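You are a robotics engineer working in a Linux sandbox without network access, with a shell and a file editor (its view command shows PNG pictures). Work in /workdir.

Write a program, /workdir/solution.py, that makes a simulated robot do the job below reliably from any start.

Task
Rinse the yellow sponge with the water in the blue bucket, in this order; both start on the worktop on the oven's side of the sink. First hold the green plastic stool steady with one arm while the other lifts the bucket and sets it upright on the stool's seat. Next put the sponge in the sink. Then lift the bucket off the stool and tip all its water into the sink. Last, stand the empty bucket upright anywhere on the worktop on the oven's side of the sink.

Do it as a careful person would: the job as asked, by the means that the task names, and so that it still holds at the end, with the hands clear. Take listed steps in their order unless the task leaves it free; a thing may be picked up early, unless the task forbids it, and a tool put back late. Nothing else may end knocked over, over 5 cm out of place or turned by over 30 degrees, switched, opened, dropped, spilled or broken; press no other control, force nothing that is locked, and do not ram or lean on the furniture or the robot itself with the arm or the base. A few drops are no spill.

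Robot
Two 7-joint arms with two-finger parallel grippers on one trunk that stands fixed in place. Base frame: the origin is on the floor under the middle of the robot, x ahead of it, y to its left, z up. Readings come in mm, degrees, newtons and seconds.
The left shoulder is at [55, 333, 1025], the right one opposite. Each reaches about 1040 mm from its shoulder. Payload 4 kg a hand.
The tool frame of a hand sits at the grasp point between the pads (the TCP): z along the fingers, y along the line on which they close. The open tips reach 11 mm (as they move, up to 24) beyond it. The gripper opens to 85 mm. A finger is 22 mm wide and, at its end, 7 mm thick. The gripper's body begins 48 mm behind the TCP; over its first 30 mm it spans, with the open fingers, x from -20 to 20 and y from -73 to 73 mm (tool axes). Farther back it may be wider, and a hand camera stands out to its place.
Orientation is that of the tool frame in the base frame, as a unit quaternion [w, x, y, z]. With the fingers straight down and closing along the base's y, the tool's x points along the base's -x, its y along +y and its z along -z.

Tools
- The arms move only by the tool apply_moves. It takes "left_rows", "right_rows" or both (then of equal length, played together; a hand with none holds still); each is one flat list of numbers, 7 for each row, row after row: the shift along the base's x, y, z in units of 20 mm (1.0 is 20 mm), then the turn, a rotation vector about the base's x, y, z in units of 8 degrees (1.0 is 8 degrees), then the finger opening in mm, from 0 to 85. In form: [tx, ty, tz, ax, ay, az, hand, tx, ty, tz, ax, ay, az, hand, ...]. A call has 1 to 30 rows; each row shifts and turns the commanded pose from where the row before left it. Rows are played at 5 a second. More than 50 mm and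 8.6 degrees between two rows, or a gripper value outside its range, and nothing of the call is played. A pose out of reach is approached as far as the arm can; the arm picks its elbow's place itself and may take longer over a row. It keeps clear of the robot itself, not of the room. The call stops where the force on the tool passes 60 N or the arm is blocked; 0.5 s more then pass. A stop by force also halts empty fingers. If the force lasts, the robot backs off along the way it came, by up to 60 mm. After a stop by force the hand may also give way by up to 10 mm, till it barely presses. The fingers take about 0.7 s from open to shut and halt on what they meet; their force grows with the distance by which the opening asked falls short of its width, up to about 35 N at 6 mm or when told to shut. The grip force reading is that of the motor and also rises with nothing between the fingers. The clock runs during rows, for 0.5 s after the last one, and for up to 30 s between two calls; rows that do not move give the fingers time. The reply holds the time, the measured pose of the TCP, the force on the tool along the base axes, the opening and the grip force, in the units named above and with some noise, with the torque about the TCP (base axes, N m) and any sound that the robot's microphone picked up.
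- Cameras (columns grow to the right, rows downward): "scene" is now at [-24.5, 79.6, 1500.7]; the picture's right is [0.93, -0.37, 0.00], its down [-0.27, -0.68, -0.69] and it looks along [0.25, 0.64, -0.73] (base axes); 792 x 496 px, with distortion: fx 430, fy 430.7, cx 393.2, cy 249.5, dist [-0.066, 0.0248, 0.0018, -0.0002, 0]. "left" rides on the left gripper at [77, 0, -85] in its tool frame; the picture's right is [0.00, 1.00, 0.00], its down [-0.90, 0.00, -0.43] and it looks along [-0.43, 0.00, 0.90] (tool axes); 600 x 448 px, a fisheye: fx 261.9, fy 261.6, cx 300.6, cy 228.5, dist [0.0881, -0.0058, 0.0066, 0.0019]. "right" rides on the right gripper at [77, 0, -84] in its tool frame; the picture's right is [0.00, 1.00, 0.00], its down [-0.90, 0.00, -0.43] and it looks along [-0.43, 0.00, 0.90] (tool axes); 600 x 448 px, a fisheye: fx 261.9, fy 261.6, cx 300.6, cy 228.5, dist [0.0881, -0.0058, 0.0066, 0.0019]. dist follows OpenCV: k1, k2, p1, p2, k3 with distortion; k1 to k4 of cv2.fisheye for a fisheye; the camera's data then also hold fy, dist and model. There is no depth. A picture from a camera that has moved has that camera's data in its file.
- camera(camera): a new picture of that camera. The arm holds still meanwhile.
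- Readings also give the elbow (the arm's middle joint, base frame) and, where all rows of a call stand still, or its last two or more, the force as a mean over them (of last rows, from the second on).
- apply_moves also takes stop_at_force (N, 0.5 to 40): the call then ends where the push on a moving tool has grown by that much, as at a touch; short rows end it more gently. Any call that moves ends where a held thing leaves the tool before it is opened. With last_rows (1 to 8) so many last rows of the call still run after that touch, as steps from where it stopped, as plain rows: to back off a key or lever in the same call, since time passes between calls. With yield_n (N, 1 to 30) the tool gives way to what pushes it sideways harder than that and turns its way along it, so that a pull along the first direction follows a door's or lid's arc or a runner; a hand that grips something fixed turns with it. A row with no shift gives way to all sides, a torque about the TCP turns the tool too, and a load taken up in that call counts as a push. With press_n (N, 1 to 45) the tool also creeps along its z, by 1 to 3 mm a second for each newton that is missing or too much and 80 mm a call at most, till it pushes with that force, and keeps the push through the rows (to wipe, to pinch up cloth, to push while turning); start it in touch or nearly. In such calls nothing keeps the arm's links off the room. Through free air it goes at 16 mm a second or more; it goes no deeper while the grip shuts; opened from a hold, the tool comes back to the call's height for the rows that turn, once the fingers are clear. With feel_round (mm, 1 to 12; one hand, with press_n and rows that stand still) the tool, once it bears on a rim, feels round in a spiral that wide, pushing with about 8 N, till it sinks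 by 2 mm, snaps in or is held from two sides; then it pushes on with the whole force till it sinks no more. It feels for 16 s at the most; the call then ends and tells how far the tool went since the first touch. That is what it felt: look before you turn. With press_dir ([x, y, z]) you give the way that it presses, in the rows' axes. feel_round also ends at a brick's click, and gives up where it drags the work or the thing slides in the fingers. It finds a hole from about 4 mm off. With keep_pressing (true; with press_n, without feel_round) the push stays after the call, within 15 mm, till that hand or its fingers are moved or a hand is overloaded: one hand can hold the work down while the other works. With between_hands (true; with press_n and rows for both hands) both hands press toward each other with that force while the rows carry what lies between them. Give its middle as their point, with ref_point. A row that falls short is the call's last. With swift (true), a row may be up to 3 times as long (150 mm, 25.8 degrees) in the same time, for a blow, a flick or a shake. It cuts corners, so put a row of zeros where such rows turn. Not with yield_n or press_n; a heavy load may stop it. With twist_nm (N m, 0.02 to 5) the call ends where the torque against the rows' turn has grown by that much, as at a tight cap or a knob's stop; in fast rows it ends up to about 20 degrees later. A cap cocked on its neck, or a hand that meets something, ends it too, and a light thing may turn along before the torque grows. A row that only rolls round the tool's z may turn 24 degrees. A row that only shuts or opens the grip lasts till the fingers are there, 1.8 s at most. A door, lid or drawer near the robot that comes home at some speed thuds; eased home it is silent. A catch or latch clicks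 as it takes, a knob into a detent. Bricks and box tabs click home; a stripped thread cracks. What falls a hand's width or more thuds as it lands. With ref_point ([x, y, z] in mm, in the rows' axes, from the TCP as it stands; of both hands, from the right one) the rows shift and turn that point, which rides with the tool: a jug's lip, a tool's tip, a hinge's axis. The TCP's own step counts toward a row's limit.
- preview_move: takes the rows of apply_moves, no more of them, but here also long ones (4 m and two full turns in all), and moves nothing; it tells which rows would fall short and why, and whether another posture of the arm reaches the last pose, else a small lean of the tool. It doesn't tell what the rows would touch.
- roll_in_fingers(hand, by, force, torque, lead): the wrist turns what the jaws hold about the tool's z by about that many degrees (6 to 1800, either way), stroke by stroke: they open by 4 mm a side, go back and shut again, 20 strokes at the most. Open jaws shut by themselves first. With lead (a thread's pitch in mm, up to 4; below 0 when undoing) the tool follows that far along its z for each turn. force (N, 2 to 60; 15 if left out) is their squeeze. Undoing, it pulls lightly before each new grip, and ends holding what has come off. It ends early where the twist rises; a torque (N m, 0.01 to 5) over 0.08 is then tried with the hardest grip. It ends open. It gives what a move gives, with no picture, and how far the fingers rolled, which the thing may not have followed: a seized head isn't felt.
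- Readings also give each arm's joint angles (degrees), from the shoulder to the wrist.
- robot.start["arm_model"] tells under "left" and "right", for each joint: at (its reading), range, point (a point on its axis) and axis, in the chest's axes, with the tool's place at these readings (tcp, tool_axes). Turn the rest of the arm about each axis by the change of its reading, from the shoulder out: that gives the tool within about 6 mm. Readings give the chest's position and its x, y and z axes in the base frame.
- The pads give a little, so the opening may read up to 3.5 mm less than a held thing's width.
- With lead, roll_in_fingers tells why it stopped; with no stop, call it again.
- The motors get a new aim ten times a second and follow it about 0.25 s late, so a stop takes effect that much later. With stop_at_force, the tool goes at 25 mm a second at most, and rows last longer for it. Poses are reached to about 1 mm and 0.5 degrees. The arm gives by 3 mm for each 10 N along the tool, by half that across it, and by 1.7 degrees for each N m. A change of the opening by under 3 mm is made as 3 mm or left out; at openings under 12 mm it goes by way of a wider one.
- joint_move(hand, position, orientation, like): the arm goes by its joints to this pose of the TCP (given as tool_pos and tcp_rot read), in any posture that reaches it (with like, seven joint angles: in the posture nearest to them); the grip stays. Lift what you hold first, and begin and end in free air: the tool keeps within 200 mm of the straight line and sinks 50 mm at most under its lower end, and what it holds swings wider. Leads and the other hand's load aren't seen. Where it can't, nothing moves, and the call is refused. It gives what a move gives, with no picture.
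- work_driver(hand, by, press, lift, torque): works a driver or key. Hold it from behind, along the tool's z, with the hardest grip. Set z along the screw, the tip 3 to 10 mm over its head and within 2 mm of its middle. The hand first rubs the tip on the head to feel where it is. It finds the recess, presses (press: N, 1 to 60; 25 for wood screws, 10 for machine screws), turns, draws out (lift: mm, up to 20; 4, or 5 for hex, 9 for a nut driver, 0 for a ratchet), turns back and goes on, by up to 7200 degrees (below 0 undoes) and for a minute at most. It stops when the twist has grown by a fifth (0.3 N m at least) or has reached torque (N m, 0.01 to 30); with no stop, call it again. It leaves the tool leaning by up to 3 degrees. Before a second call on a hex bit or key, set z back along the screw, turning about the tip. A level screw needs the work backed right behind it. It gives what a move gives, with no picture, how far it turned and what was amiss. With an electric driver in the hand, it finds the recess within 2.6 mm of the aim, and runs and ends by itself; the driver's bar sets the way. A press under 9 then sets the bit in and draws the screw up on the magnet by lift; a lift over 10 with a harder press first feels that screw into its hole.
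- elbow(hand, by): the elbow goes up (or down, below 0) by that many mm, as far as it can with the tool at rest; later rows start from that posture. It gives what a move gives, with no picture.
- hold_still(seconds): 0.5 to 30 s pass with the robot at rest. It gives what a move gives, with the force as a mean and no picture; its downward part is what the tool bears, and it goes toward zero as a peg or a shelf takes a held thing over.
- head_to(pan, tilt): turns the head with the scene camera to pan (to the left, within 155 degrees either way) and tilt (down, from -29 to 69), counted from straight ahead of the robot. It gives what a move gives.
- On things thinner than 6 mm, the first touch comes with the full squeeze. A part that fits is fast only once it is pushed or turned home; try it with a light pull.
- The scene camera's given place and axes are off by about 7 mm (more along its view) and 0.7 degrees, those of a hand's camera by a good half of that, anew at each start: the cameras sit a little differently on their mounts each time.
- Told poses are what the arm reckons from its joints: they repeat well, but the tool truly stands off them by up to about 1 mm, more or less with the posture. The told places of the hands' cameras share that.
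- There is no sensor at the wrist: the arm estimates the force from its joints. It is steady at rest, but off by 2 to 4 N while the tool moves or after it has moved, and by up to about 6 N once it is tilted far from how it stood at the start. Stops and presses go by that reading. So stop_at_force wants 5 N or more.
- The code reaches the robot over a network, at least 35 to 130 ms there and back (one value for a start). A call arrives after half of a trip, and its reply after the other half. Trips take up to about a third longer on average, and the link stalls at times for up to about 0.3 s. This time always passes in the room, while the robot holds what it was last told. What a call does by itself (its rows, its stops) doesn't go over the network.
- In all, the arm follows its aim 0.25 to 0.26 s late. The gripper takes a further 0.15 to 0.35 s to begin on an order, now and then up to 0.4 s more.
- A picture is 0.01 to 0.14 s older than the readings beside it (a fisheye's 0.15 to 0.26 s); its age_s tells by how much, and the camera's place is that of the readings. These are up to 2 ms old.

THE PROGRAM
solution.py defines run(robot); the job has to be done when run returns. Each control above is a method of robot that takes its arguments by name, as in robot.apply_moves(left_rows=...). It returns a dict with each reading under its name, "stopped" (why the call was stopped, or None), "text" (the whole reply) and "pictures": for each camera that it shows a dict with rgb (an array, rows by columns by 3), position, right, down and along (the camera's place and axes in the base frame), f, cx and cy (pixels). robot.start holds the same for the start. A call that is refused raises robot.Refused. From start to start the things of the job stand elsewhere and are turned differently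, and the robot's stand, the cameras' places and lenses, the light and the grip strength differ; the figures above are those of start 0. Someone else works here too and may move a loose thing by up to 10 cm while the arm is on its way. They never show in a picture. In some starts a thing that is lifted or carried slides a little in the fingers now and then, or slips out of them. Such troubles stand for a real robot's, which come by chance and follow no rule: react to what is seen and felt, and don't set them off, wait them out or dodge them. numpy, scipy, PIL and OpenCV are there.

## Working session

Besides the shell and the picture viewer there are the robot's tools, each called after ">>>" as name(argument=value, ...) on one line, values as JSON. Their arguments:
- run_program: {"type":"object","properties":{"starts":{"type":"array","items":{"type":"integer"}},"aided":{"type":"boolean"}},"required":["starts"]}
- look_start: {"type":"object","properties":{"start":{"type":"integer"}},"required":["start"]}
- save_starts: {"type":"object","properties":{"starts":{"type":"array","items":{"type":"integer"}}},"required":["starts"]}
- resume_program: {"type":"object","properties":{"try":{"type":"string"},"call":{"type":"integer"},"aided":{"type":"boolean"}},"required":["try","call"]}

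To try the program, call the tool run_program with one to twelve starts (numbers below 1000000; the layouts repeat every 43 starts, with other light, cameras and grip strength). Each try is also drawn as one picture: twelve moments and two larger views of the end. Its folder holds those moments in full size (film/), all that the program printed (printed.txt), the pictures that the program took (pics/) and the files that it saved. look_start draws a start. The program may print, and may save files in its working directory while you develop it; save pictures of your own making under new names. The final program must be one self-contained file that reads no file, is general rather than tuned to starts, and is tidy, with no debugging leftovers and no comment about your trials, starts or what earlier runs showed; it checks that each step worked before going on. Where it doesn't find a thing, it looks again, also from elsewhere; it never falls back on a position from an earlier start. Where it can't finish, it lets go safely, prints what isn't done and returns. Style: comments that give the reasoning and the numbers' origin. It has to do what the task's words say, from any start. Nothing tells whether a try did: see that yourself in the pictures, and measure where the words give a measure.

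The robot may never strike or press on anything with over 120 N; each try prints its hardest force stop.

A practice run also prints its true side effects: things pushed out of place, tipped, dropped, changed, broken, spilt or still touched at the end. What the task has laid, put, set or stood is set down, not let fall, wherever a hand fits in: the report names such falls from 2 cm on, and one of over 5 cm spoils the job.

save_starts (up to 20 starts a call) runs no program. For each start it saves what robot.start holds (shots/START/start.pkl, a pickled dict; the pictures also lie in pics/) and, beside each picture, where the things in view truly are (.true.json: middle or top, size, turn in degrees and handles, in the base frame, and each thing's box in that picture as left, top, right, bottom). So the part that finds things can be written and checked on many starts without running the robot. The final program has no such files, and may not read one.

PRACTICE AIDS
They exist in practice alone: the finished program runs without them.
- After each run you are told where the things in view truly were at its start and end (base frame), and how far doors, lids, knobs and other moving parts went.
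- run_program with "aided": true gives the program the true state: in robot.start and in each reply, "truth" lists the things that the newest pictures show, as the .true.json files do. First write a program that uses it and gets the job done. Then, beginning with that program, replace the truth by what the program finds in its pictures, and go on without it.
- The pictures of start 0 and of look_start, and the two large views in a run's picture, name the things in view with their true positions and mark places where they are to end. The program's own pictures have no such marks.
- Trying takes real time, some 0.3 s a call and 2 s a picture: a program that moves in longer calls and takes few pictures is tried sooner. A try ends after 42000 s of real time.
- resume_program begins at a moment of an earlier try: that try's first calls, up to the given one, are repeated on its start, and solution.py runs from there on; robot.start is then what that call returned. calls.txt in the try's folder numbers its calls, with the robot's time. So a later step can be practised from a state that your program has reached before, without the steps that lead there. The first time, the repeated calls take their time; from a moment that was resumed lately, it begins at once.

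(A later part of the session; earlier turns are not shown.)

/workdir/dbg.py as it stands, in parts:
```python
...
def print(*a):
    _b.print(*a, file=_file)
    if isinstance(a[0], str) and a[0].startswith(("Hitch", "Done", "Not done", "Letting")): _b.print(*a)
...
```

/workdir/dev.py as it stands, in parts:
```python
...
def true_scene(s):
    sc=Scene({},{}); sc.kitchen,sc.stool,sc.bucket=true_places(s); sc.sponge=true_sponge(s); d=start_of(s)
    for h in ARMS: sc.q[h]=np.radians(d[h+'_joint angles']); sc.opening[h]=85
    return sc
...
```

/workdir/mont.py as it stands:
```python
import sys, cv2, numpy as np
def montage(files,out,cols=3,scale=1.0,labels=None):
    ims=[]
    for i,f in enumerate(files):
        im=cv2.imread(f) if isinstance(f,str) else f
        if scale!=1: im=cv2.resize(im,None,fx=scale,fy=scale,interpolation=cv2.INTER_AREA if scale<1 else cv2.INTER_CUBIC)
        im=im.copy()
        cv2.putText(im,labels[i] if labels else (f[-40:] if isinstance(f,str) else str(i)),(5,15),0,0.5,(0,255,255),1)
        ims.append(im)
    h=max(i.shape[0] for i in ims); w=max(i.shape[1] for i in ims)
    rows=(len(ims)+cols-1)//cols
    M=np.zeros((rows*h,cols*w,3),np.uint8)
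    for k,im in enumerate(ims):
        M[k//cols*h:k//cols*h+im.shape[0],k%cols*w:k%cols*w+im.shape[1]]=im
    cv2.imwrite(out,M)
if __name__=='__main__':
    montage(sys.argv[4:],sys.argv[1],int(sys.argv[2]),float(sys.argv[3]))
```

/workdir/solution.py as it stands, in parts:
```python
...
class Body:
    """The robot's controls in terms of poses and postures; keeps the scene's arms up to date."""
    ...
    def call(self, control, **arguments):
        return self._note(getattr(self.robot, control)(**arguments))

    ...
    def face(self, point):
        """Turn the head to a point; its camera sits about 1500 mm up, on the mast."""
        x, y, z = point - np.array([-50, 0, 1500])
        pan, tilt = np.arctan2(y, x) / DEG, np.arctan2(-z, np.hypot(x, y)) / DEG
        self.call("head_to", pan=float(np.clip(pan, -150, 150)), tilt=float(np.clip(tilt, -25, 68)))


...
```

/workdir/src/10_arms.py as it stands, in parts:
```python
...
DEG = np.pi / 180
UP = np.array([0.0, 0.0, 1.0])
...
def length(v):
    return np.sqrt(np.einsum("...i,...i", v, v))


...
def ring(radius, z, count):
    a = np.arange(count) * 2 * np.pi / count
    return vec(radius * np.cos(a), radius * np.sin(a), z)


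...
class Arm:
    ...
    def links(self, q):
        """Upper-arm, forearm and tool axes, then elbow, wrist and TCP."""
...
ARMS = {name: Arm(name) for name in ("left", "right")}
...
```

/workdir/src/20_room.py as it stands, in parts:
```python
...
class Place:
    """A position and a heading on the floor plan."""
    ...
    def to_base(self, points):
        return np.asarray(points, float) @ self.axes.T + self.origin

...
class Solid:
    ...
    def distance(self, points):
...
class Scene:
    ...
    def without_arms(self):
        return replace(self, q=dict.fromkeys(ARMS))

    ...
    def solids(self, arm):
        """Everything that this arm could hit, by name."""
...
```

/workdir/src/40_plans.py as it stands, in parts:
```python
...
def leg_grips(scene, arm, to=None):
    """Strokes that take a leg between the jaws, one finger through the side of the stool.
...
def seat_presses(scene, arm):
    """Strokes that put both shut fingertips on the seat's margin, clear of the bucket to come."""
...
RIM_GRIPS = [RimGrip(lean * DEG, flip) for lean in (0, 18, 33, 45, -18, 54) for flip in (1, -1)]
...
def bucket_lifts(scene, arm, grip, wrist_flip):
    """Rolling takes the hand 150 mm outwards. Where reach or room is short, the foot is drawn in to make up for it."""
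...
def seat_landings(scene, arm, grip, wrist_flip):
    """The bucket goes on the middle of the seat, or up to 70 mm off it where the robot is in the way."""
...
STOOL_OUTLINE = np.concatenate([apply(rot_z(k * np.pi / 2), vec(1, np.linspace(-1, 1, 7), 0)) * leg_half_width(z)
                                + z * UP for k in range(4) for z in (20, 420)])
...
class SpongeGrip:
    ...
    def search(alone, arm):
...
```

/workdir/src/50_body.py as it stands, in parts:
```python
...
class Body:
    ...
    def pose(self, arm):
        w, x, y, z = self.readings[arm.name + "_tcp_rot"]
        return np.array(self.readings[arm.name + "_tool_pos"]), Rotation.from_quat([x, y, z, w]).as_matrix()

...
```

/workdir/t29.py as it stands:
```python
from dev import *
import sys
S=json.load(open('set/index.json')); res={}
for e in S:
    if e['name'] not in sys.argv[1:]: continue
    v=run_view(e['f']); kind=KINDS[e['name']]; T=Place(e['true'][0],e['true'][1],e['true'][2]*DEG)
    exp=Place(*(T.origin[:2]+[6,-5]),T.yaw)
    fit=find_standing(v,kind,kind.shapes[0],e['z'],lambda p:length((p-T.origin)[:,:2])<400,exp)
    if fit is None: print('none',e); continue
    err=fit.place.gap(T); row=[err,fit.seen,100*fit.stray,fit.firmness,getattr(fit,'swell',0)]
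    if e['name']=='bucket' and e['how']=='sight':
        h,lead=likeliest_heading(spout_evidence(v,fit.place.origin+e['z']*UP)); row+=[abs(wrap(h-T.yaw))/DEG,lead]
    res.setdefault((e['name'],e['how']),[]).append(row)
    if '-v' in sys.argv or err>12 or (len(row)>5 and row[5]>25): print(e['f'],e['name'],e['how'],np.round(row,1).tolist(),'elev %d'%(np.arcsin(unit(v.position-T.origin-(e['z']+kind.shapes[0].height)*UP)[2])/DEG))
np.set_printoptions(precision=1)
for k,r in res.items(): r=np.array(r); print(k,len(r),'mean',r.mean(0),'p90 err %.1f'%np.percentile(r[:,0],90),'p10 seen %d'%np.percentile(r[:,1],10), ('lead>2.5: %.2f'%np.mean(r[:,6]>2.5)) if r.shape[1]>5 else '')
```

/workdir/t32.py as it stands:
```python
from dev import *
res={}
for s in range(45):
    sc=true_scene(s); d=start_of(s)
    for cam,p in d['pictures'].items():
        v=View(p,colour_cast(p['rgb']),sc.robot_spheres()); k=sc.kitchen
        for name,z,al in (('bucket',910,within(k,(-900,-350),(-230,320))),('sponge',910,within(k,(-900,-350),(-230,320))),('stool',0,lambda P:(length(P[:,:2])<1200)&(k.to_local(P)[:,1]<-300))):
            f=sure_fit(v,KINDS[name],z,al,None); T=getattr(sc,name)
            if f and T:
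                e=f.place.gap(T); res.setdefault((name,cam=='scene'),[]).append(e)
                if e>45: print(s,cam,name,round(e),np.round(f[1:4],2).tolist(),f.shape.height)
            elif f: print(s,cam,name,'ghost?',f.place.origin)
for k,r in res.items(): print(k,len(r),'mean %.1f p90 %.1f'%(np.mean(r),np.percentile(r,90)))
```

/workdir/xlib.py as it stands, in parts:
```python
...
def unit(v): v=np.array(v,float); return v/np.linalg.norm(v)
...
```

View /workdir/runs/021_start47/film.png

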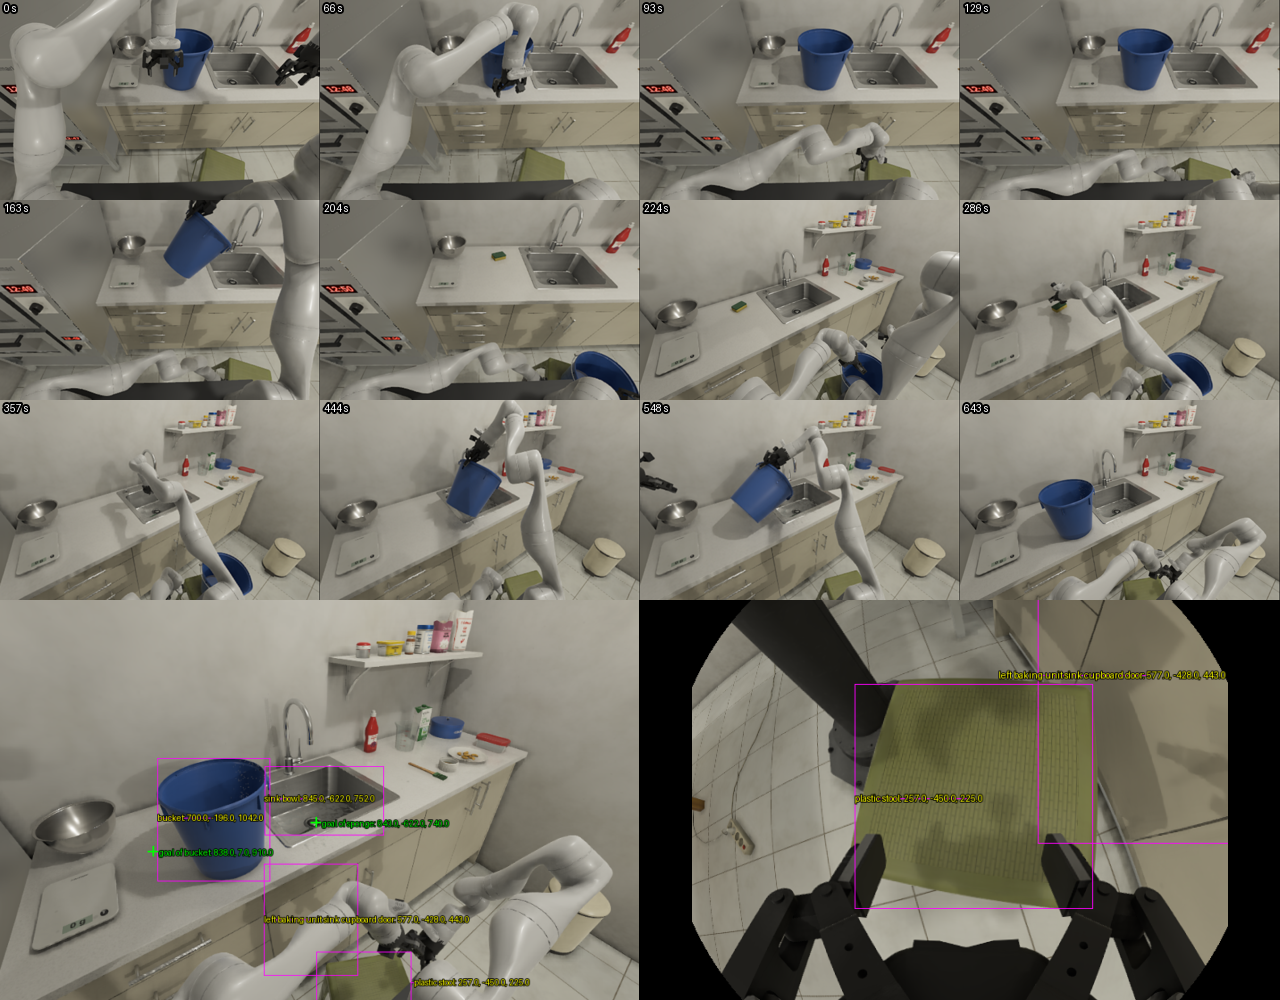

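```bash
cd /workdir && cat > x4.py <<'EOF'

def run(robot):
    print(robot.start["text"])
    print([t for t in robot.start.get("truth",[]) if t["name"] in ("bucket","tap spout")])
    body = Body(robot)
    print(body.call("hold_still", seconds=0.5)["text"])
    body.face(np.array([843,-560,1150.]))
    for c in ("scene","right"): body.call("camera",camera=c)
    print([t for t in body.readings["truth"] if t["name"] in ("bucket","tap spout")])
EOF
cat src/*.py dbg.py xbase.py x4.py > solution.py
```

```text
(no output)
```

>>> resume_program(try="021_start47", call=167, aided=true)

```text
start 47: the program ran to its end; ended at 440 s after 4 calls; force stops 0; side effects: bucket tipped; bucket is still touched; picture: runs/022_start47/film.png
truly, at the start (base frame, mm): plastic stool middle [263.0, -449.0, 225.0], turned 65.0 degrees; bucket middle [713.0, -150.0, 1042.0], turned 65.0 degrees; green stool seat top [263.0, -449.0, 450.0], turned 65.0 degrees; sink bowl inside top [843.0, -622.0, 740.0], turned -90.0 degrees; sink bowl middle [845.0, -622.0, 752.0], turned -90.0 degrees; left baking unit worktop top [838.0, 7.0, 910.0], turned -90.0 degrees; kitchen scale tare button middle [662.0, 145.0, 929.0], slid to -0.0 (shut 0.0, open 2.0); bucket handle middle [833.0, -206.0, 1148.0], turned to 93.0 degrees (shut 93.0, open -93.0); kitchen scale middle [748.0, 200.0, 919.0], turned -90.0 degrees
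truly, at the end (base frame, mm): plastic stool middle [187.0, -615.0, 225.0], turned 69.0 degrees; bucket middle [801.0, -307.0, 1105.0], turned 3.0 degrees; green stool seat top [187.0, -615.0, 450.0], turned 69.0 degrees; sink bowl inside top [843.0, -622.0, 740.0], turned -90.0 degrees; sink bowl middle [845.0, -622.0, 752.0], turned -90.0 degrees; left baking unit worktop top [838.0, 7.0, 910.0], turned -90.0 degrees; bucket handle middle [908.0, -419.0, 1037.0], turned to 93.0 degrees (shut 93.0, open -93.0); left baking unit sink cupboard door middle [577.0, -428.0, 443.0], turned to 0.0 degrees (shut 0.0, open 94.0); tap spout middle [1000.0, -622.0, 1182.0], turned to 0.0 degrees (shut 0.0, open 60.0); plug middle [1072.0, -432.0, 926.0], turned -90.0 degrees
truly, parts that move: kitchen scale tare button slides from 0 (shut) to 2 (open) mm: -0 at the start, -0 to -0 on the way, -0 at the end; bucket handle turns from 93 (shut) to -93 (open) degrees: 93 at the start, 93 to 93 on the way, 93 at the end; tap spout turns from 0 (shut) to 60 (open) degrees: 0 at the start, 0 to 0 on the way, 0 at the end; tap lever turns from 0 (shut) to 40 (open) degrees: -0 at the start, -0 to -0 on the way, -0 at the end; left baking unit sink cupboard door turns from 0 (shut) to 94 (open) degrees: 0 at the start, 0 to 0 on the way, 0 at the end; top baking unit drawer slides from 0 (shut) to 475 (open) mm: 0 at the start, 0 to 0 on the way, 0 at the end; right baking unit sink cupboard door turns from 0 (shut) to 94 (open) degrees: 0 at the start, 0 to 0 on the way, 0 at the end; second baking unit drawer slides from 0 (shut) to 475 (open) mm: 0 at the start, 0 to 0 on the way, 0 at the end
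```

```bash
cd /workdir; cat runs/022_start47/log.txt | grep -v "^left" | cut -c1-700; python3 mont.py v/a.png 2 1.0 $(ls runs/022_start47/pics/*.png | tail -2)
```

```text
clock: 437.7
right_tool_pos: [783.3, -419.1, 1210.4]
right_tcp_rot: [-0.612, 0.728, -0.226, 0.209]
right_ft_force: [1.0, -1.0, -10.3]
right_torque: [-0.83, 0.15, 0.12]
right_width: 12.4
right_grasp_force: 27.9
right_joint angles: [-21.0, 52.0, 31.5, 46.0, -104.6, 96.3, 5.9]
right_elbow: [368.9, -455.1, 1281.0]
chest position: [0.2, -0.2, 1024.8]
chest axes: [[1.0, -0.0001, -0.0003], [0.0001, 1.0, 0.0002], [0.0003, -0.0002, 1.0]]
head pan, tilt: [-35.0, 33.8]
[{'name': 'bucket', 'centre': [789.0, -325.0, 1060.0], 'size': [280.0, 276.0, 265.0], 'yaw': 13.0, 'tilt': 81, 'foot_top_z': [847.0, 1274.0]}, {'name': 'tap spout', 'centre': [1000.0, -622.0, 1182.0], 'handles': [[888.0, -622.0, 1146.0]], 'moves': 'turns', 'axis': [0.0, 0.0, 1.0], 'pivot': [1078.0, -622.0, 1002.0], 'now': 0.0, 'shut_open': [0.0, 60.0]}]
clock: 438.8
right_tool_pos: [786.8, -417.0, 1244.5]
right_tcp_rot: [-0.647, 0.696, -0.213, 0.229]
right_ft_force: [0.8, 0.3, -4.7]
right_mean force: [0.81, 0.22, -5.92]
right_torque: [-0.72, 0.14, -0.05]
right_width: 12.0
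right_grasp_force: 27.9
right_joint angles: [-21.0, 52.0, 31.4, 45.7, -110.5, 96.2, 5.8]
right_elbow: [368.9, -455.9, 1280.9]
chest position: [0.0, -0.0, 1024.8]
chest axes: [[1.0, 0.0, -0.0001], [0.0, 1.0, 0.0], [0.0001, 0.0, 1.0]]
head pan, tilt: [-35.0, 33.8]
[{'name': 'bucket', 'centre': [801.0, -307.0, 1105.0], 'size': [280.0, 276.0, 265.0], 'yaw': 3.0, 'tilt': 87, 'foot_top_z': [905.0, 1305.0]}, {'name': 'tap spout', 'centre': [1000.0, -622.0, 1182.0], 'handles': [[888.0, -622.0, 1146.0]], 'moves': 'turns', 'axis': [0.0, 0.0, 1.0], 'pivot': [1078.0, -622.0, 1002.0], 'now': 0.0, 'shut_open': [0.0, 60.0]}]
```

View /workdir/v/a.png

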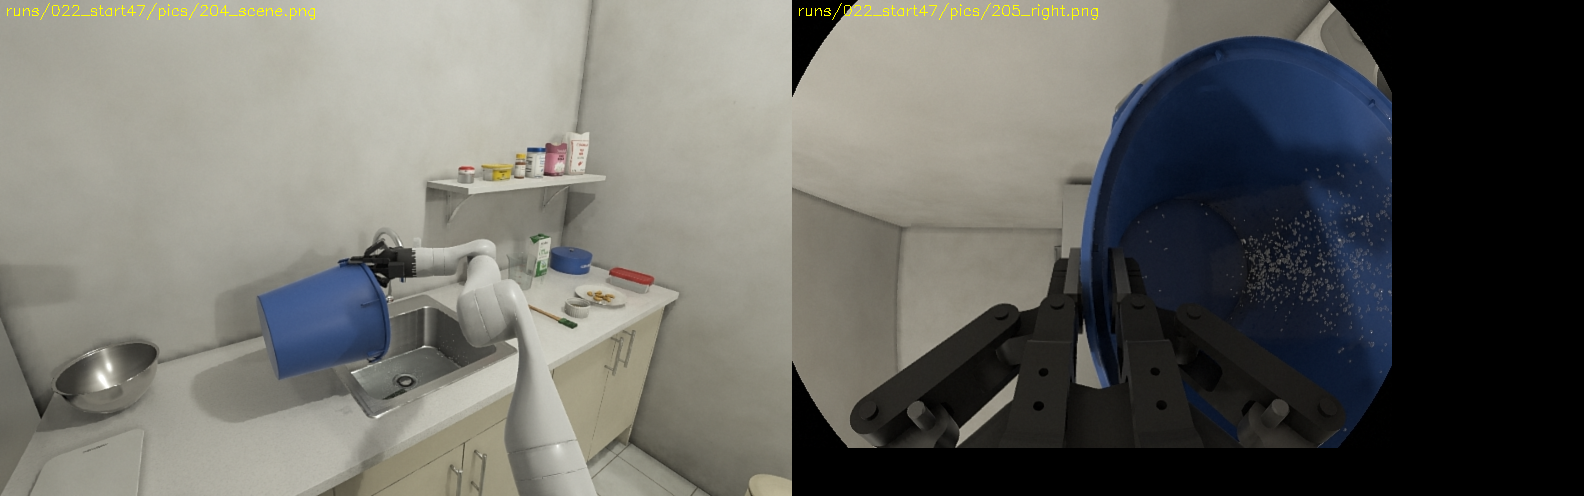

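```bash
cd /workdir && cat > t33.py <<'EOF'
from dev import *
import re
def tau(arm,q,F,at,T=0):
    up,fore,tool,el,wr,tcp=arm.links(q)
    M=np.cross((at-wr)/1000,F)+T+np.cross(tool[:,2],-3.25*UP)
    return abs(M@fore[:,2]),abs(M@unit(np.cross(fore[:,2],tool[:,2]))),length(M)
q=np.radians([-21.0, 52.0, 31.5, 46.0, -104.6, 96.3, 5.9]);A=ARMS['right']
print('stop',tau(A,q,np.array([0,0,-12.3]),A.pose(q)[0],np.array([-.83,.15,.12])))
for f in sorted(glob.glob('runs/02[01]_*/log.txt')+glob.glob('runs/01[46]_*/printed.txt')):
    out=[];last=None
    for l in open(f):
        m=re.search(r'weight ([\d.]+) F .* q (\[.*?\]) \| b (\[.*?\]) y-?\d+ t(\d+)',l)
        if m and int(m[4])>45:
            q=np.radians(json.loads(m[2])); c=np.array(json.loads(m[3]))
            if last is not None and np.abs(q-last).max()<3*DEG: continue
            last=q; arm=min(ARMS.values(),key=lambda a:length(a.pose(q)[0]-c))
            out.append('t%s w%s %.1f/%.1f'%(m[4],m[1],*tau(arm,q,-12.5*UP,c-60*UP)[:2]))
    print(f[5:17],' | '.join(out))
EOF
python3 t33.py
```

```text
stop (np.float64(7.616127448444427), np.float64(0.5195993546016612), np.float64(7.731773619404828))
014_start3/p t56 w10.3 6.0/0.7 | t60 w11.3 6.8/0.1 | t75 w8.2 7.6/0.9 | t90 w3.4 8.1/1.5 | t103 w3.3 8.3/0.5
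014_start9/p t46 w14.0 2.9/1.8 | t53 w12.4 4.1/3.5 | t60 w8.5 5.2/2.4 | t74 w10.9 6.5/0.7 | t73 w10.3 6.5/1.2 | t88 w2.0 8.1/0.7 | t103 w0.8 8.5/1.2
016_start1/p 
016_start15/ t54 w13.1 4.7/2.5 | t60 w12.8 6.2/0.6 | t74 w10.4 7.4/1.5 | t89 w3.5 7.5/3.4 | t103 w3.5 7.5/3.8
016_start2/p t48 w9.6 4.5/1.5 | t65 w10.1 6.1/1.5 | t78 w5.1 7.5/0.3 | t93 w2.7 8.1/0.9 | t107 w2.2 8.1/0.9
016_start21/ t52 w14.7 4.7/1.7 | t66 w12.0 6.4/1.0 | t79 w6.7 7.3/1.1 | t93 w1.7 7.2/4.1 | t107 w2.7 5.1/5.5
016_start29/ 
016_start7/p t54 w12.6 3.0/5.0 | t60 w10.0 4.7/4.0 | t73 w8.8 6.0/2.2 | t89 w2.8 7.5/0.1 | t102 w1.7 8.5/0.1
020_start28/ t55 w7.8 3.9/4.1 | t62 w9.6 5.6/3.3 | t61 w9.7 5.5/3.5 | t70 w8.7 6.5/2.1
020_start29/ t50 w10.4 4.1/2.1
020_start30/ t52 w11.3 3.6/3.6 | t65 w11.6 5.7/3.3 | t79 w8.3 7.3/2.0 | t93 w4.8 8.4/0.4 | t106 w5.1 8.7/0.3
020_start42/ t56 w9.4 5.8/1.9 | t59 w9.9 6.8/1.6 | t67 w9.5 7.4/0.4 | t82 w4.9 7.4/2.1 | t101 w1.5 7.1/4.6
020_start8/l t52 w9.8 4.5/2.1 | t67 w8.7 6.4/0.9 | t80 w2.9 7.5/1.1 | t94 w0.1 7.6/3.6 | t108 w0.7 7.3/4.7
021_start29/ t53 w13.6 1.3/5.5 | t67 w14.1 4.0/2.8 | t77 w7.2 5.8/1.1 | t92 w4.8 6.5/4.6 | t105 w5.6 6.7/5.4
021_start44/ t49 w14.2 2.5/4.1 | t64 w13.6 5.4/2.8 | t79 w10.9 7.2/0.3 | t93 w5.8 8.0/2.9 | t107 w3.4 8.3/3.0
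021_start47/ t50 w13.4 5.0/2.3 | t58 w11.7 6.4/2.0 | t70 w12.8 7.6/0.7 | t54 w7.0 5.4/1.0 | t68 w5.7 6.4/1.8 | t81 w4.8 7.6/0.9 | t94 w3.1 8.2/0.3 | t108 w3.1 8.3/0.8
021_start48/ 
021_start56/ t51 w11.6 4.8/2.2 | t67 w12.1 6.4/0.7 | t81 w5.9 7.3/1.2 | t95 w2.7 7.4/3.5 | t109 w2.0 7.3/4.4
021_start70/ t49 w13.7 4.2/2.3 | t65 w13.2 6.4/0.6 | t79 w9.5 7.4/1.9 | t93 w3.6 6.3/3.9 | t106 w3.4 6.2/5.8
021_start74/ t52 w9.7 3.3/4.1 | t61 w9.3 6.3/0.5 | t70 w9.0 7.1/1.8 | t78 w5.8 6.9/3.6 | t98 w1.0 7.2/4.3
021_start80/ t48 w12.6 2.7/3.9 | t64 w12.4 4.9/4.2 | t79 w9.1 7.1/2.5 | t93 w3.9 8.2/1.3 | t107 w4.1 8.2/2.7
021_start84/ t52 w12.0 2.3/4.8 | t67 w13.3 5.0/4.2 | t77 w9.4 6.4/3.1 | t91 w5.0 7.7/1.1 | t104 w4.6 8.4/1.0
```

```bash
cd /workdir
cat > t34.py <<'EOF'
from dev import *
sc=true_scene(5); sc.kitchen=Place(599,231,270.2*DEG); sc.bucket=Place(521,698,205*DEG); sc.stool=Place(118,624,4*DEG)
for name,s in (('meas',sc),('true',true_scene(5))):
    alone=s.without_arms()
    print(name,[(a.name[0],i,f,round(L[0].score)) for a in ARMS.values() for i,g in enumerate(RIM_GRIPS) for f in (1,-1) if (L:=bucket_lifts(alone,a,g,f))])
    grips=[(a,g,f) for a in ARMS.values() for g in RIM_GRIPS for f in (1,-1) if any(l.score>10 for l in bucket_lifts(alone,a,g,f))]
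    fixed=[alone.solids(ARMS["left"])[n] for n in ("robot","counter","kitchen")]
    for shift in np.concatenate([ring(r,0,16) for r in (90,140,190,240)]):
        if all(so.distance(s.stool.to_base(STOOL_OUTLINE)+sh*shift).min()>18*sh for so in fixed for sh in (.3,.6,1)):
            there=replace(alone,stool=Place(*(s.stool.origin+shift)[:2],s.stool.yaw))
            best=max([x.score for a,g,f in grips for x in seat_landings(there,a,g,f)],default=-99)
            if best>0: print('  ',shift[:2],round(best),[round(x.room) for x in seat_presses(there,ARMS['right'])[:2]],[round(x.room) for x in leg_grips(there,ARMS['right'])[:2]])
EOF
export OMP_NUM_THREADS=1; python3 t34.py
```

```text
meas [('l', 2, 1, -34), ('l', 2, -1, -36), ('l', 3, 1, -7), ('l', 3, -1, -8), ('l', 4, 1, 39), ('l', 4, -1, 38), ('l', 5, 1, 5), ('l', 5, -1, 4), ('l', 6, 1, 40), ('l', 6, -1, 40), ('l', 7, 1, 25), ('l', 7, -1, 24), ('l', 8, 1, -8), ('l', 8, -1, -9), ('l', 9, 1, -35), ('l', 9, -1, -36), ('l', 10, 1, 40), ('l', 10, -1, 39), ('l', 11, 1, 34), ('l', 11, -1, 35)]
   [-64.  64.] 34 [] []
   [-83.  34.] 39 [] []
   [-90.   0.] 28 [8, 8] []
   [-83. -34.] 18 [39, 38] []
   [-54. 129.] 40 [] []
   [-99.  99.] 40 [] []
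   [-129.   54.] 40 [] []
   [-140.    0.] 32 [17, 17] []
   [-129.  -54.] 11 [40, 40] []
   [-73. 176.] 39 [] []
   [-134.  134.] 40 [] []
   [-176.   73.] 40 [] []
   [-190.    0.] 34 [20, 19] []
   [-92. 222.] 39 [] []
   [-170.  170.] 40 [] []
   [-222.   92.] 40 [] []
   [-240.    0.] 36 [15, 15] []
true [('l', 2, 1, -10), ('l', 2, -1, -26), ('l', 3, 1, -9), ('l', 3, -1, -10), ('l', 4, 1, 32), ('l', 4, -1, 31), ('l', 5, 1, 13), ('l', 5, -1, 11), ('l', 6, 1, 40), ('l', 6, -1, 39), ('l', 7, 1, 36), ('l', 7, -1, 35), ('l', 8, 1, -12), ('l', 8, -1, -9), ('l', 9, 1, -19), ('l', 9, -1, -11), ('l', 10, 1, 40), ('l', 10, -1, 40), ('l', 11, 1, 40), ('l', 11, -1, 40)]
   [-99.  99.] 40 [] []
   [-129.   54.] 40 [] []
   [-140.    0.] 30 [31, 31] []
   [-134.  134.] 40 [] []
   [-176.   73.] 40 [] []
   [-190.    0.] 31 [36, 36] []
   [-92. 222.] 39 [] []
   [-170.  170.] 40 [] []
   [-222.   92.] 40 [] []
   [-240.    0.] 32 [35, 35] []
```

```bash
cd /workdir && wc -l src/*.py dbg.py && cat build.sh
```

```text
   199 src/10_arms.py
   245 src/20_room.py
   172 src/30_search.py
   484 src/40_plans.py
   148 src/50_body.py
   355 src/60_sight.py
   145 src/65_eyes.py
   330 src/70_job.py
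    95 dbg.py
  2173 total
#!/bin/bash
cd /workdir
if [ "$1" = final ]; then cat src/*.py > solution.py; else cat src/*.py dbg.py > solution.py; fi
python3 -c "import ast;ast.parse(open('solution.py').read())" && wc -l solution.py
```

```bash
cd /workdir && cat src/70_job.py
```

```text
# ----------------------------------------------------------------------------
# The job. Every step begins by looking, so that it can be tried again from
# whatever state a hitch has left.
# ----------------------------------------------------------------------------
def best_of(options, what):
    """The first of the options, which come best first."""
    for option in options:
        return option
    raise Hitch(f"no way was found to {what}")


class Job:
    TRIES = 5
    GUARD = 14      # N: well over the 6 N by which the force estimate may stray
    NUDGE = 25      # mm by which a stroke may be shifted without planning anew; it has up to 40 of room

    def __init__(self, robot):
        self.body = Body(robot)
        self.scene, self.eyes = self.body.scene, Eyes(self.body)
        self.ways_out = {}      # for an arm at a thing: its stroke, the stages that lead away, the opening
        self.carried = None     # the arm and the grip that hold the bucket
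        self.doubted = {}       # the measured places of things that the last look did not bear out
        self.stool_home = None  # where the stool stood, if it had to be drawn aside
        self.relayed = self.poured = False

    def work(self):
        steps = [("find the sink", self.eyes.survey),
                 ("set the bucket on the held stool", self.bucket_to_stool),
                 ("put the sponge in the sink", self.sponge_to_sink),
                 ("tip the water into the sink and stand the bucket on the worktop", self.empty_bucket),
                 ("leave the stool where it stood", self.stool_back)]
        for index, (_, step) in enumerate(steps):
            if not self.persist(step):
                print("Not done: " + "; ".join(text for text, _ in steps[index:]) + ".")
                return
        print("Done.")

    def persist(self, step):
        """Try a step till it works, with the hands free after each try; tells whether it did."""
        for _ in range(self.TRIES):
            try:
                step()
                return True
            except (Hitch, self.body.robot.Refused) as hitch:
                print(f"Hitch: {hitch}.")
            try:
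                self.let_go()
            except (Hitch, self.body.robot.Refused) as hitch:
                print(f"Letting go is not safe: {hitch}.")
                break
        return False

    # --- Going to things and leaving them ---
    def approach(self, arm, stroke, name, opening):
        """Go to the start of a stroke and look again; gives the stroke fitted to where the thing is now."""
        space, view = Mover(self.scene, arm, 85).swept(stroke.q), None
        if other_arm(arm) not in self.ways_out:
            self.body.make_way(other_arm(arm), space)
        self.body.grip(arm, opening)
        if not self.body.travel_empty(arm, stroke.q[0]):
            raise Hitch(f"no route leads to the {name}")
        if name == "stool":     # this hand would see it only from the side, so the other one looks from above
            view = self.eyes.look_closely(name, self.eyes.targets(name)[0], [other_arm(arm)], reserved=space)
        before, now = getattr(self.scene, name), self.eyes.recheck(name, view or self.eyes.take(arm.name))
        fitted = now and stroke._replace(p=now.to_base(before.to_local(stroke.p)),
                                         R=rot_z(now.yaw - before.yaw) @ stroke.R)
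        if now and length(fitted.p[1] - stroke.p[1]) < self.NUDGE and abs(now.yaw - before.yaw) < 12 * DEG:
            if name != "stool":     # two looks at the stool differ by about as much as either is off
                stroke = fitted
                self.body.reach(arm, stroke, 0)
        elif name not in self.doubted or self.doubted[name].gap(before) > 15:
            # Two measurements that agree count for more than this partial view.
            self.doubted[name] = before
            if now and now.gap(before) < 150:
                self.scene.put(name, now, self.scene.height(name))
            raise Hitch(f"the {name} does not show where it was")
        self.ways_out[arm] = stroke, [0], opening
        return stroke

    def withdraw(self, arm):
        stroke, stages, opening = self.ways_out.pop(arm)
        self.body.grip(arm, opening)
        for stage in stages:
            self.body.reach(arm, stroke, stage)
        self.body.grip(arm, 85)

    def let_go(self):
        """Stand the bucket down if it is still in the hand, then take both hands away."""
        if self.carried and self.holds_bucket():
            self.stand_bucket_somewhere()
        for arm in list(self.ways_out)[::-1]:
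            self.withdraw(arm)
        for arm in ARMS.values():
            self.body.grip(arm, 85)

    # --- The bucket ---
    def holds_bucket(self):
        """The pinched wall reads 6 mm or more. If it has gone, it is taken to stand where it was let fall."""
        arm, grip = self.carried
        self.body.weight(arm)
        if self.body.width(arm) > 2.5:
            return True
        p, R = self.body.pose(arm)
        self.carried, self.scene.bucket = None, grip.standing(p, R)
        self.ways_out[arm] = Stroke(0, 0, [self.scene.q[arm.name]], [p + 30 * UP], [R]), [], 85
        return False

    def lift_bucket(self, chain):
        arm, body = chain.arm, self.body
        stroke = self.approach(arm, chain.strokes[0], "bucket", 60)
        if not body.reach(arm, stroke, 1, guard=self.GUARD):
            raise Hitch("the fingers met the bucket's rim")
        if not 2.5 < body.grip(arm, 0) < 30:        # wall alone 6 to 14 mm, with the bail's wire up to 25
            raise Hitch("the jaws are not on the bucket's wall")
        del self.ways_out[arm]
        self.carried = arm, chain.grip
        free = all(body.reach(arm, stroke, stage) for stage in (2, 3, 4))
        if not (self.holds_bucket() and free):
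            raise Hitch("the bucket did not come up")

    def set_bucket_down(self, stroke, z, route=None):
        """Put the far edge of its foot down and roll it upright, by feel: it may have slid in the jaws."""
        (arm, grip), body = self.carried, self.body
        if not body.travel(grip.carrier(self.scene, arm), stroke.q[-1], route):
            raise Hitch("no route leads to the bucket's place")
        if not self.holds_bucket():
            raise Hitch("the bucket slipped out")
        body.reach(arm, stroke, 3, -12 * UP, guard=7)
        extra = np.clip(body.pose(arm)[0][2] - stroke.p[3][2], 0, 35)
        for stage, share in ((2, 2), (1, 1)):       # having slid, it also hangs steeper and needs a higher arc
            while not body.reach(arm, stroke, stage, share * extra * UP, guard=18):
                extra += 6
                if extra > 70:
                    raise Hitch("the bucket jams as it is rolled upright")
        for _ in range(5):      # till the hand sinks no more: then the whole foot bears
            height = body.pose(arm)[0][2]
            if body.reach(arm, stroke, 1, -8 * UP, guard=self.GUARD) or height - body.pose(arm)[0][2] < 3:
                break
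        self.carried = None
        self.scene.put("bucket", grip.standing(*body.pose(arm)), z)
        self.ways_out[arm] = stroke, [0], 60
        self.withdraw(arm)

    def stand_bucket_somewhere(self):
        """On the worktop if the arm can get there as it holds the bucket, else on the stool."""
        arm, grip = self.carried
        now = self.scene.q[arm.name]
        for family, z in ((worktop_landings, WORKTOP_Z), (seat_landings, SEAT_Z)):
            for stroke in sorted(family(self.scene, arm, grip, np.sign(now[5])),
                                 key=lambda stroke: 0.01 * sweep(stroke.q[-1], now) - stroke.score)[:4]:
                route = find_route(grip.carrier(self.scene, arm), now, stroke.q[-1])
                if route:
                    return self.set_bucket_down(stroke, z, route)
        raise Hitch("no place for the bucket is within reach")

    def confirm_bucket(self, z, where):
        self.eyes.measure("bucket")
        if self.scene.bucket_z != z:
            raise Hitch(f"the bucket does not stand on the {where}")

    # --- First: hold the stool, and set the bucket on it ---
    def take_leg(self, arm, stroke):
        stroke = self.approach(arm, stroke, "stool", 85)
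        if not (self.body.reach(arm, stroke, 2, guard=self.GUARD) and 35 < self.body.grip(arm, 0) < 62):
            raise Hitch("the jaws are not on the stool's leg")      # which is 51 mm wide there

    def hold_stool(self, hold):
        arm, body = hold.arm, self.body
        if not hold.pressing:
            return self.take_leg(arm, hold.stroke)
        stroke = self.approach(arm, hold.stroke, "stool", 0)
        if body.reach(arm, stroke, -1, guard=8) and body.reach(arm, stroke, -1, -20 * UP, guard=8):
            raise Hitch("the fingertips did not meet the seat")
        body.rows(arm, np.zeros((10, 6)), press_n=12, press_dir=[0, 0, -1], keep_pressing=True)
        if body.weight(arm) > -6:
            raise Hitch("the fingertips do not bear on the seat")

    def draw_stool(self, draw):
        """It slides at 2 N. Wherever it stops, the fingers leave the leg straight back."""
        arm, stroke = draw.arm, draw.stroke
        self.stool_home = self.stool_home or self.scene.stool
        self.take_leg(arm, stroke)
        self.body.reach(arm, stroke, 3, guard=self.GUARD)
        p, R = self.body.pose(arm)
        left_over = p - stroke.p[3]
        self.scene.stool = Place(*(self.scene.stool.origin + p - stroke.p[2])[:2], self.scene.stool.yaw)
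        self.ways_out[arm] = stroke._replace(p=stroke.p + left_over), [5], 85
        self.withdraw(arm)
        self.eyes.measure("stool")

    def relay_bucket(self):
        self.relayed = True
        self.eyes.measure("sponge")     # so as not to stand the bucket on it
        chain, routes = best_of(bucket_relays(self.scene), "bring the bucket within the other arm's reach")
        self.body.make_way(other_arm(chain.arm), chain_space(self.scene, chain, routes))
        self.lift_bucket(chain)
        self.set_bucket_down(chain.strokes[1], WORKTOP_Z, routes[0])
        self.confirm_bucket(WORKTOP_Z, "worktop")

    def workable_hold(self):
        """The best way to hold the stool. Only if there is no safe one, the stool or the bucket is moved first."""
        for attempt in range(4):
            holds = stool_holds(self.scene)
            if attempt == 3 or (holds and holds[0].ease > 0):
                break
            draw = next(easing_draws(self.scene), None)
            if draw:
                self.draw_stool(draw)
            elif holds or self.relayed:
                break
            else:
                self.relay_bucket()
        return best_of(holds, "hold the stool and bring the bucket")

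    def bucket_to_stool(self):
        self.eyes.measure("bucket")
        if self.scene.bucket_z == SEAT_Z:
            return
        self.eyes.measure("stool")
        hold = self.workable_hold()
        self.hold_stool(hold)
        chain, routes = next(routed(self.scene, [hold.chain]), None) or best_of(
            routed(self.scene, stool_chains(self.scene, hold.chain.arm)), "bring the bucket")
        self.lift_bucket(chain)
        self.set_bucket_down(chain.strokes[1], SEAT_Z, routes[0])
        self.withdraw(hold.arm)
        self.confirm_bucket(SEAT_Z, "stool")

    # --- Next: the sponge ---
    def drag_sponge(self):
        drag = best_of(sponge_drags(self.scene), "reach the sponge")
        arm, body = drag.arm, self.body
        stroke = self.approach(arm, drag.stroke, "sponge", DRAG_OPENING)
        if not body.reach(arm, stroke, 1, guard=self.GUARD):        # the dent takes 5 N
            raise Hitch("the fingertips met something firmer than the sponge")
        self.ways_out[arm] = stroke, [3], DRAG_OPENING
        body.reach(arm, stroke, 2, (body.pose(arm)[0][2] - stroke.p[1][2]) * UP, guard=20)
        self.scene.sponge = Place(*(self.scene.sponge.origin + stroke.p[2] - stroke.p[1])[:2], self.scene.sponge.yaw)
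        self.withdraw(arm)
        self.eyes.measure("sponge")

    def sponge_to_sink(self):
        scene, body = self.scene, self.body
        self.eyes.measure("sponge")
        if scene.sponge_z == SINK_FLOOR_Z:
            return
        pour = best_of(pour_chains(scene), "pour")
        aim = stream_point(pour.grip, pour.strokes[1])
        for drags in range(4):
            chains = sponge_chains(scene, aim)
            if (chains and chains[0].score > 5) or drags == 3:
                break
            self.drag_sponge()
        chain, routes = best_of(routed(scene, chains, alone=True), "carry the sponge")
        arm, grip, landing = chain.arm, chain.grip, chain.strokes[1]
        body.make_way(other_arm(arm), chain_space(scene, chain, routes))
        pick = self.approach(arm, chain.strokes[0], "sponge", grip.OPENING)
        if not body.reach(arm, pick, 1, guard=self.GUARD):
            raise Hitch("the fingers met the sponge's top")
        body.grip(arm, grip.squeeze)
        in_hand = self.eyes.sponge_share(arm)
        body.reach(arm, pick, 2)
        # Left lying, it would shrink to a third in the hand's picture.
        if self.eyes.sponge_share(arm) <= 0.5 * in_hand:
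            raise Hitch("the sponge did not come up")
        self.ways_out[arm] = pick, [], grip.OPENING
        if not body.travel(grip.carrier(scene, arm), landing.q[0], routes[0]):
            body.reach(arm, pick, 1, guard=8)
            raise Hitch("no route leads to the sink")
        self.ways_out[arm] = landing, [1, 0], grip.OPENING
        if body.reach(arm, landing, 1, guard=self.GUARD):
            body.reach(arm, landing, 2, -3 * UP, guard=7)
        self.withdraw(arm)
        scene.put("sponge", Place(*landing.p[2][:2]), SINK_FLOOR_Z)
        self.eyes.measure("sponge")
        if scene.sponge_z != SINK_FLOOR_Z:
            raise Hitch("the sponge is not in the sink")

    # --- Then: tip the water over it, and stand the bucket on the worktop ---
    def pour(self, stroke, route):
        """Tip stage by stage, waiting at each till the bucket gets no lighter."""
        (arm, grip), body = self.carried, self.body
        if not body.travel(grip.carrier(self.scene, arm), stroke.q[0], route):
            raise Hitch("no route leads to the sink")
        if not self.holds_bucket():
            raise Hitch("the bucket slipped out")
        for stage in range(1, len(stroke.q)):
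            body.move_joints(arm, stroke.q[stage])
            weights = [np.inf, body.weight(arm)]
            while POUR_DRY[stage] == 0 and weights[-2] - weights[-1] > 0.15 and len(weights) < 20:
                weights.append(body.weight(arm, 1.5))
        tipped = body.is_at(arm, stroke.p[-1], stroke.R[-1])
        for q in stroke.q[-2::-1]:
            body.move_joints(arm, q)
        if not (self.holds_bucket() and tipped and body.weight(arm) < 8):       # empty it weighs 4 N
            raise Hitch("the bucket was not emptied")
        self.poured = True

    def empty_bucket(self):
        scene = self.scene
        self.eyes.measure("bucket")
        if not (self.poured and scene.bucket_z == WORKTOP_Z):
            chain, routes = best_of(routed(scene, pour_chains(scene, scene.sponge.origin), alone=True), "pour")
            self.body.make_way(other_arm(chain.arm), chain_space(scene, chain, routes))
            self.lift_bucket(chain)
            self.pour(chain.strokes[1], routes[0])
            self.set_bucket_down(chain.strokes[2], WORKTOP_Z, routes[1])
            self.confirm_bucket(WORKTOP_Z, "worktop")

    def stool_back(self):
        """If it was drawn aside. With the errors of two looks, 25 mm and 12 degrees stay inside 50 and 30."""
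        scene, home = self.scene, self.stool_home
        if home is None:
            return
        self.eyes.measure("stool")
        for attempt in range(4):
            askew = wrap(home.yaw - scene.stool.yaw, np.pi / 2)
            if scene.stool.gap(home) < 25 and abs(askew) < 12 * DEG:
                return
            if attempt == 3:
                raise Hitch("the stool is not back in its place")
            # Aim 8 mm further from the cupboards, which it may have touched.
            aim = Place(*(home.origin - 8 * scene.kitchen.axes[:, 1])[:2], scene.stool.yaw + askew)
            self.draw_stool(best_of(stool_draws(scene, aim), "put the stool back"))


def run(robot):
    Job(robot).work()
```

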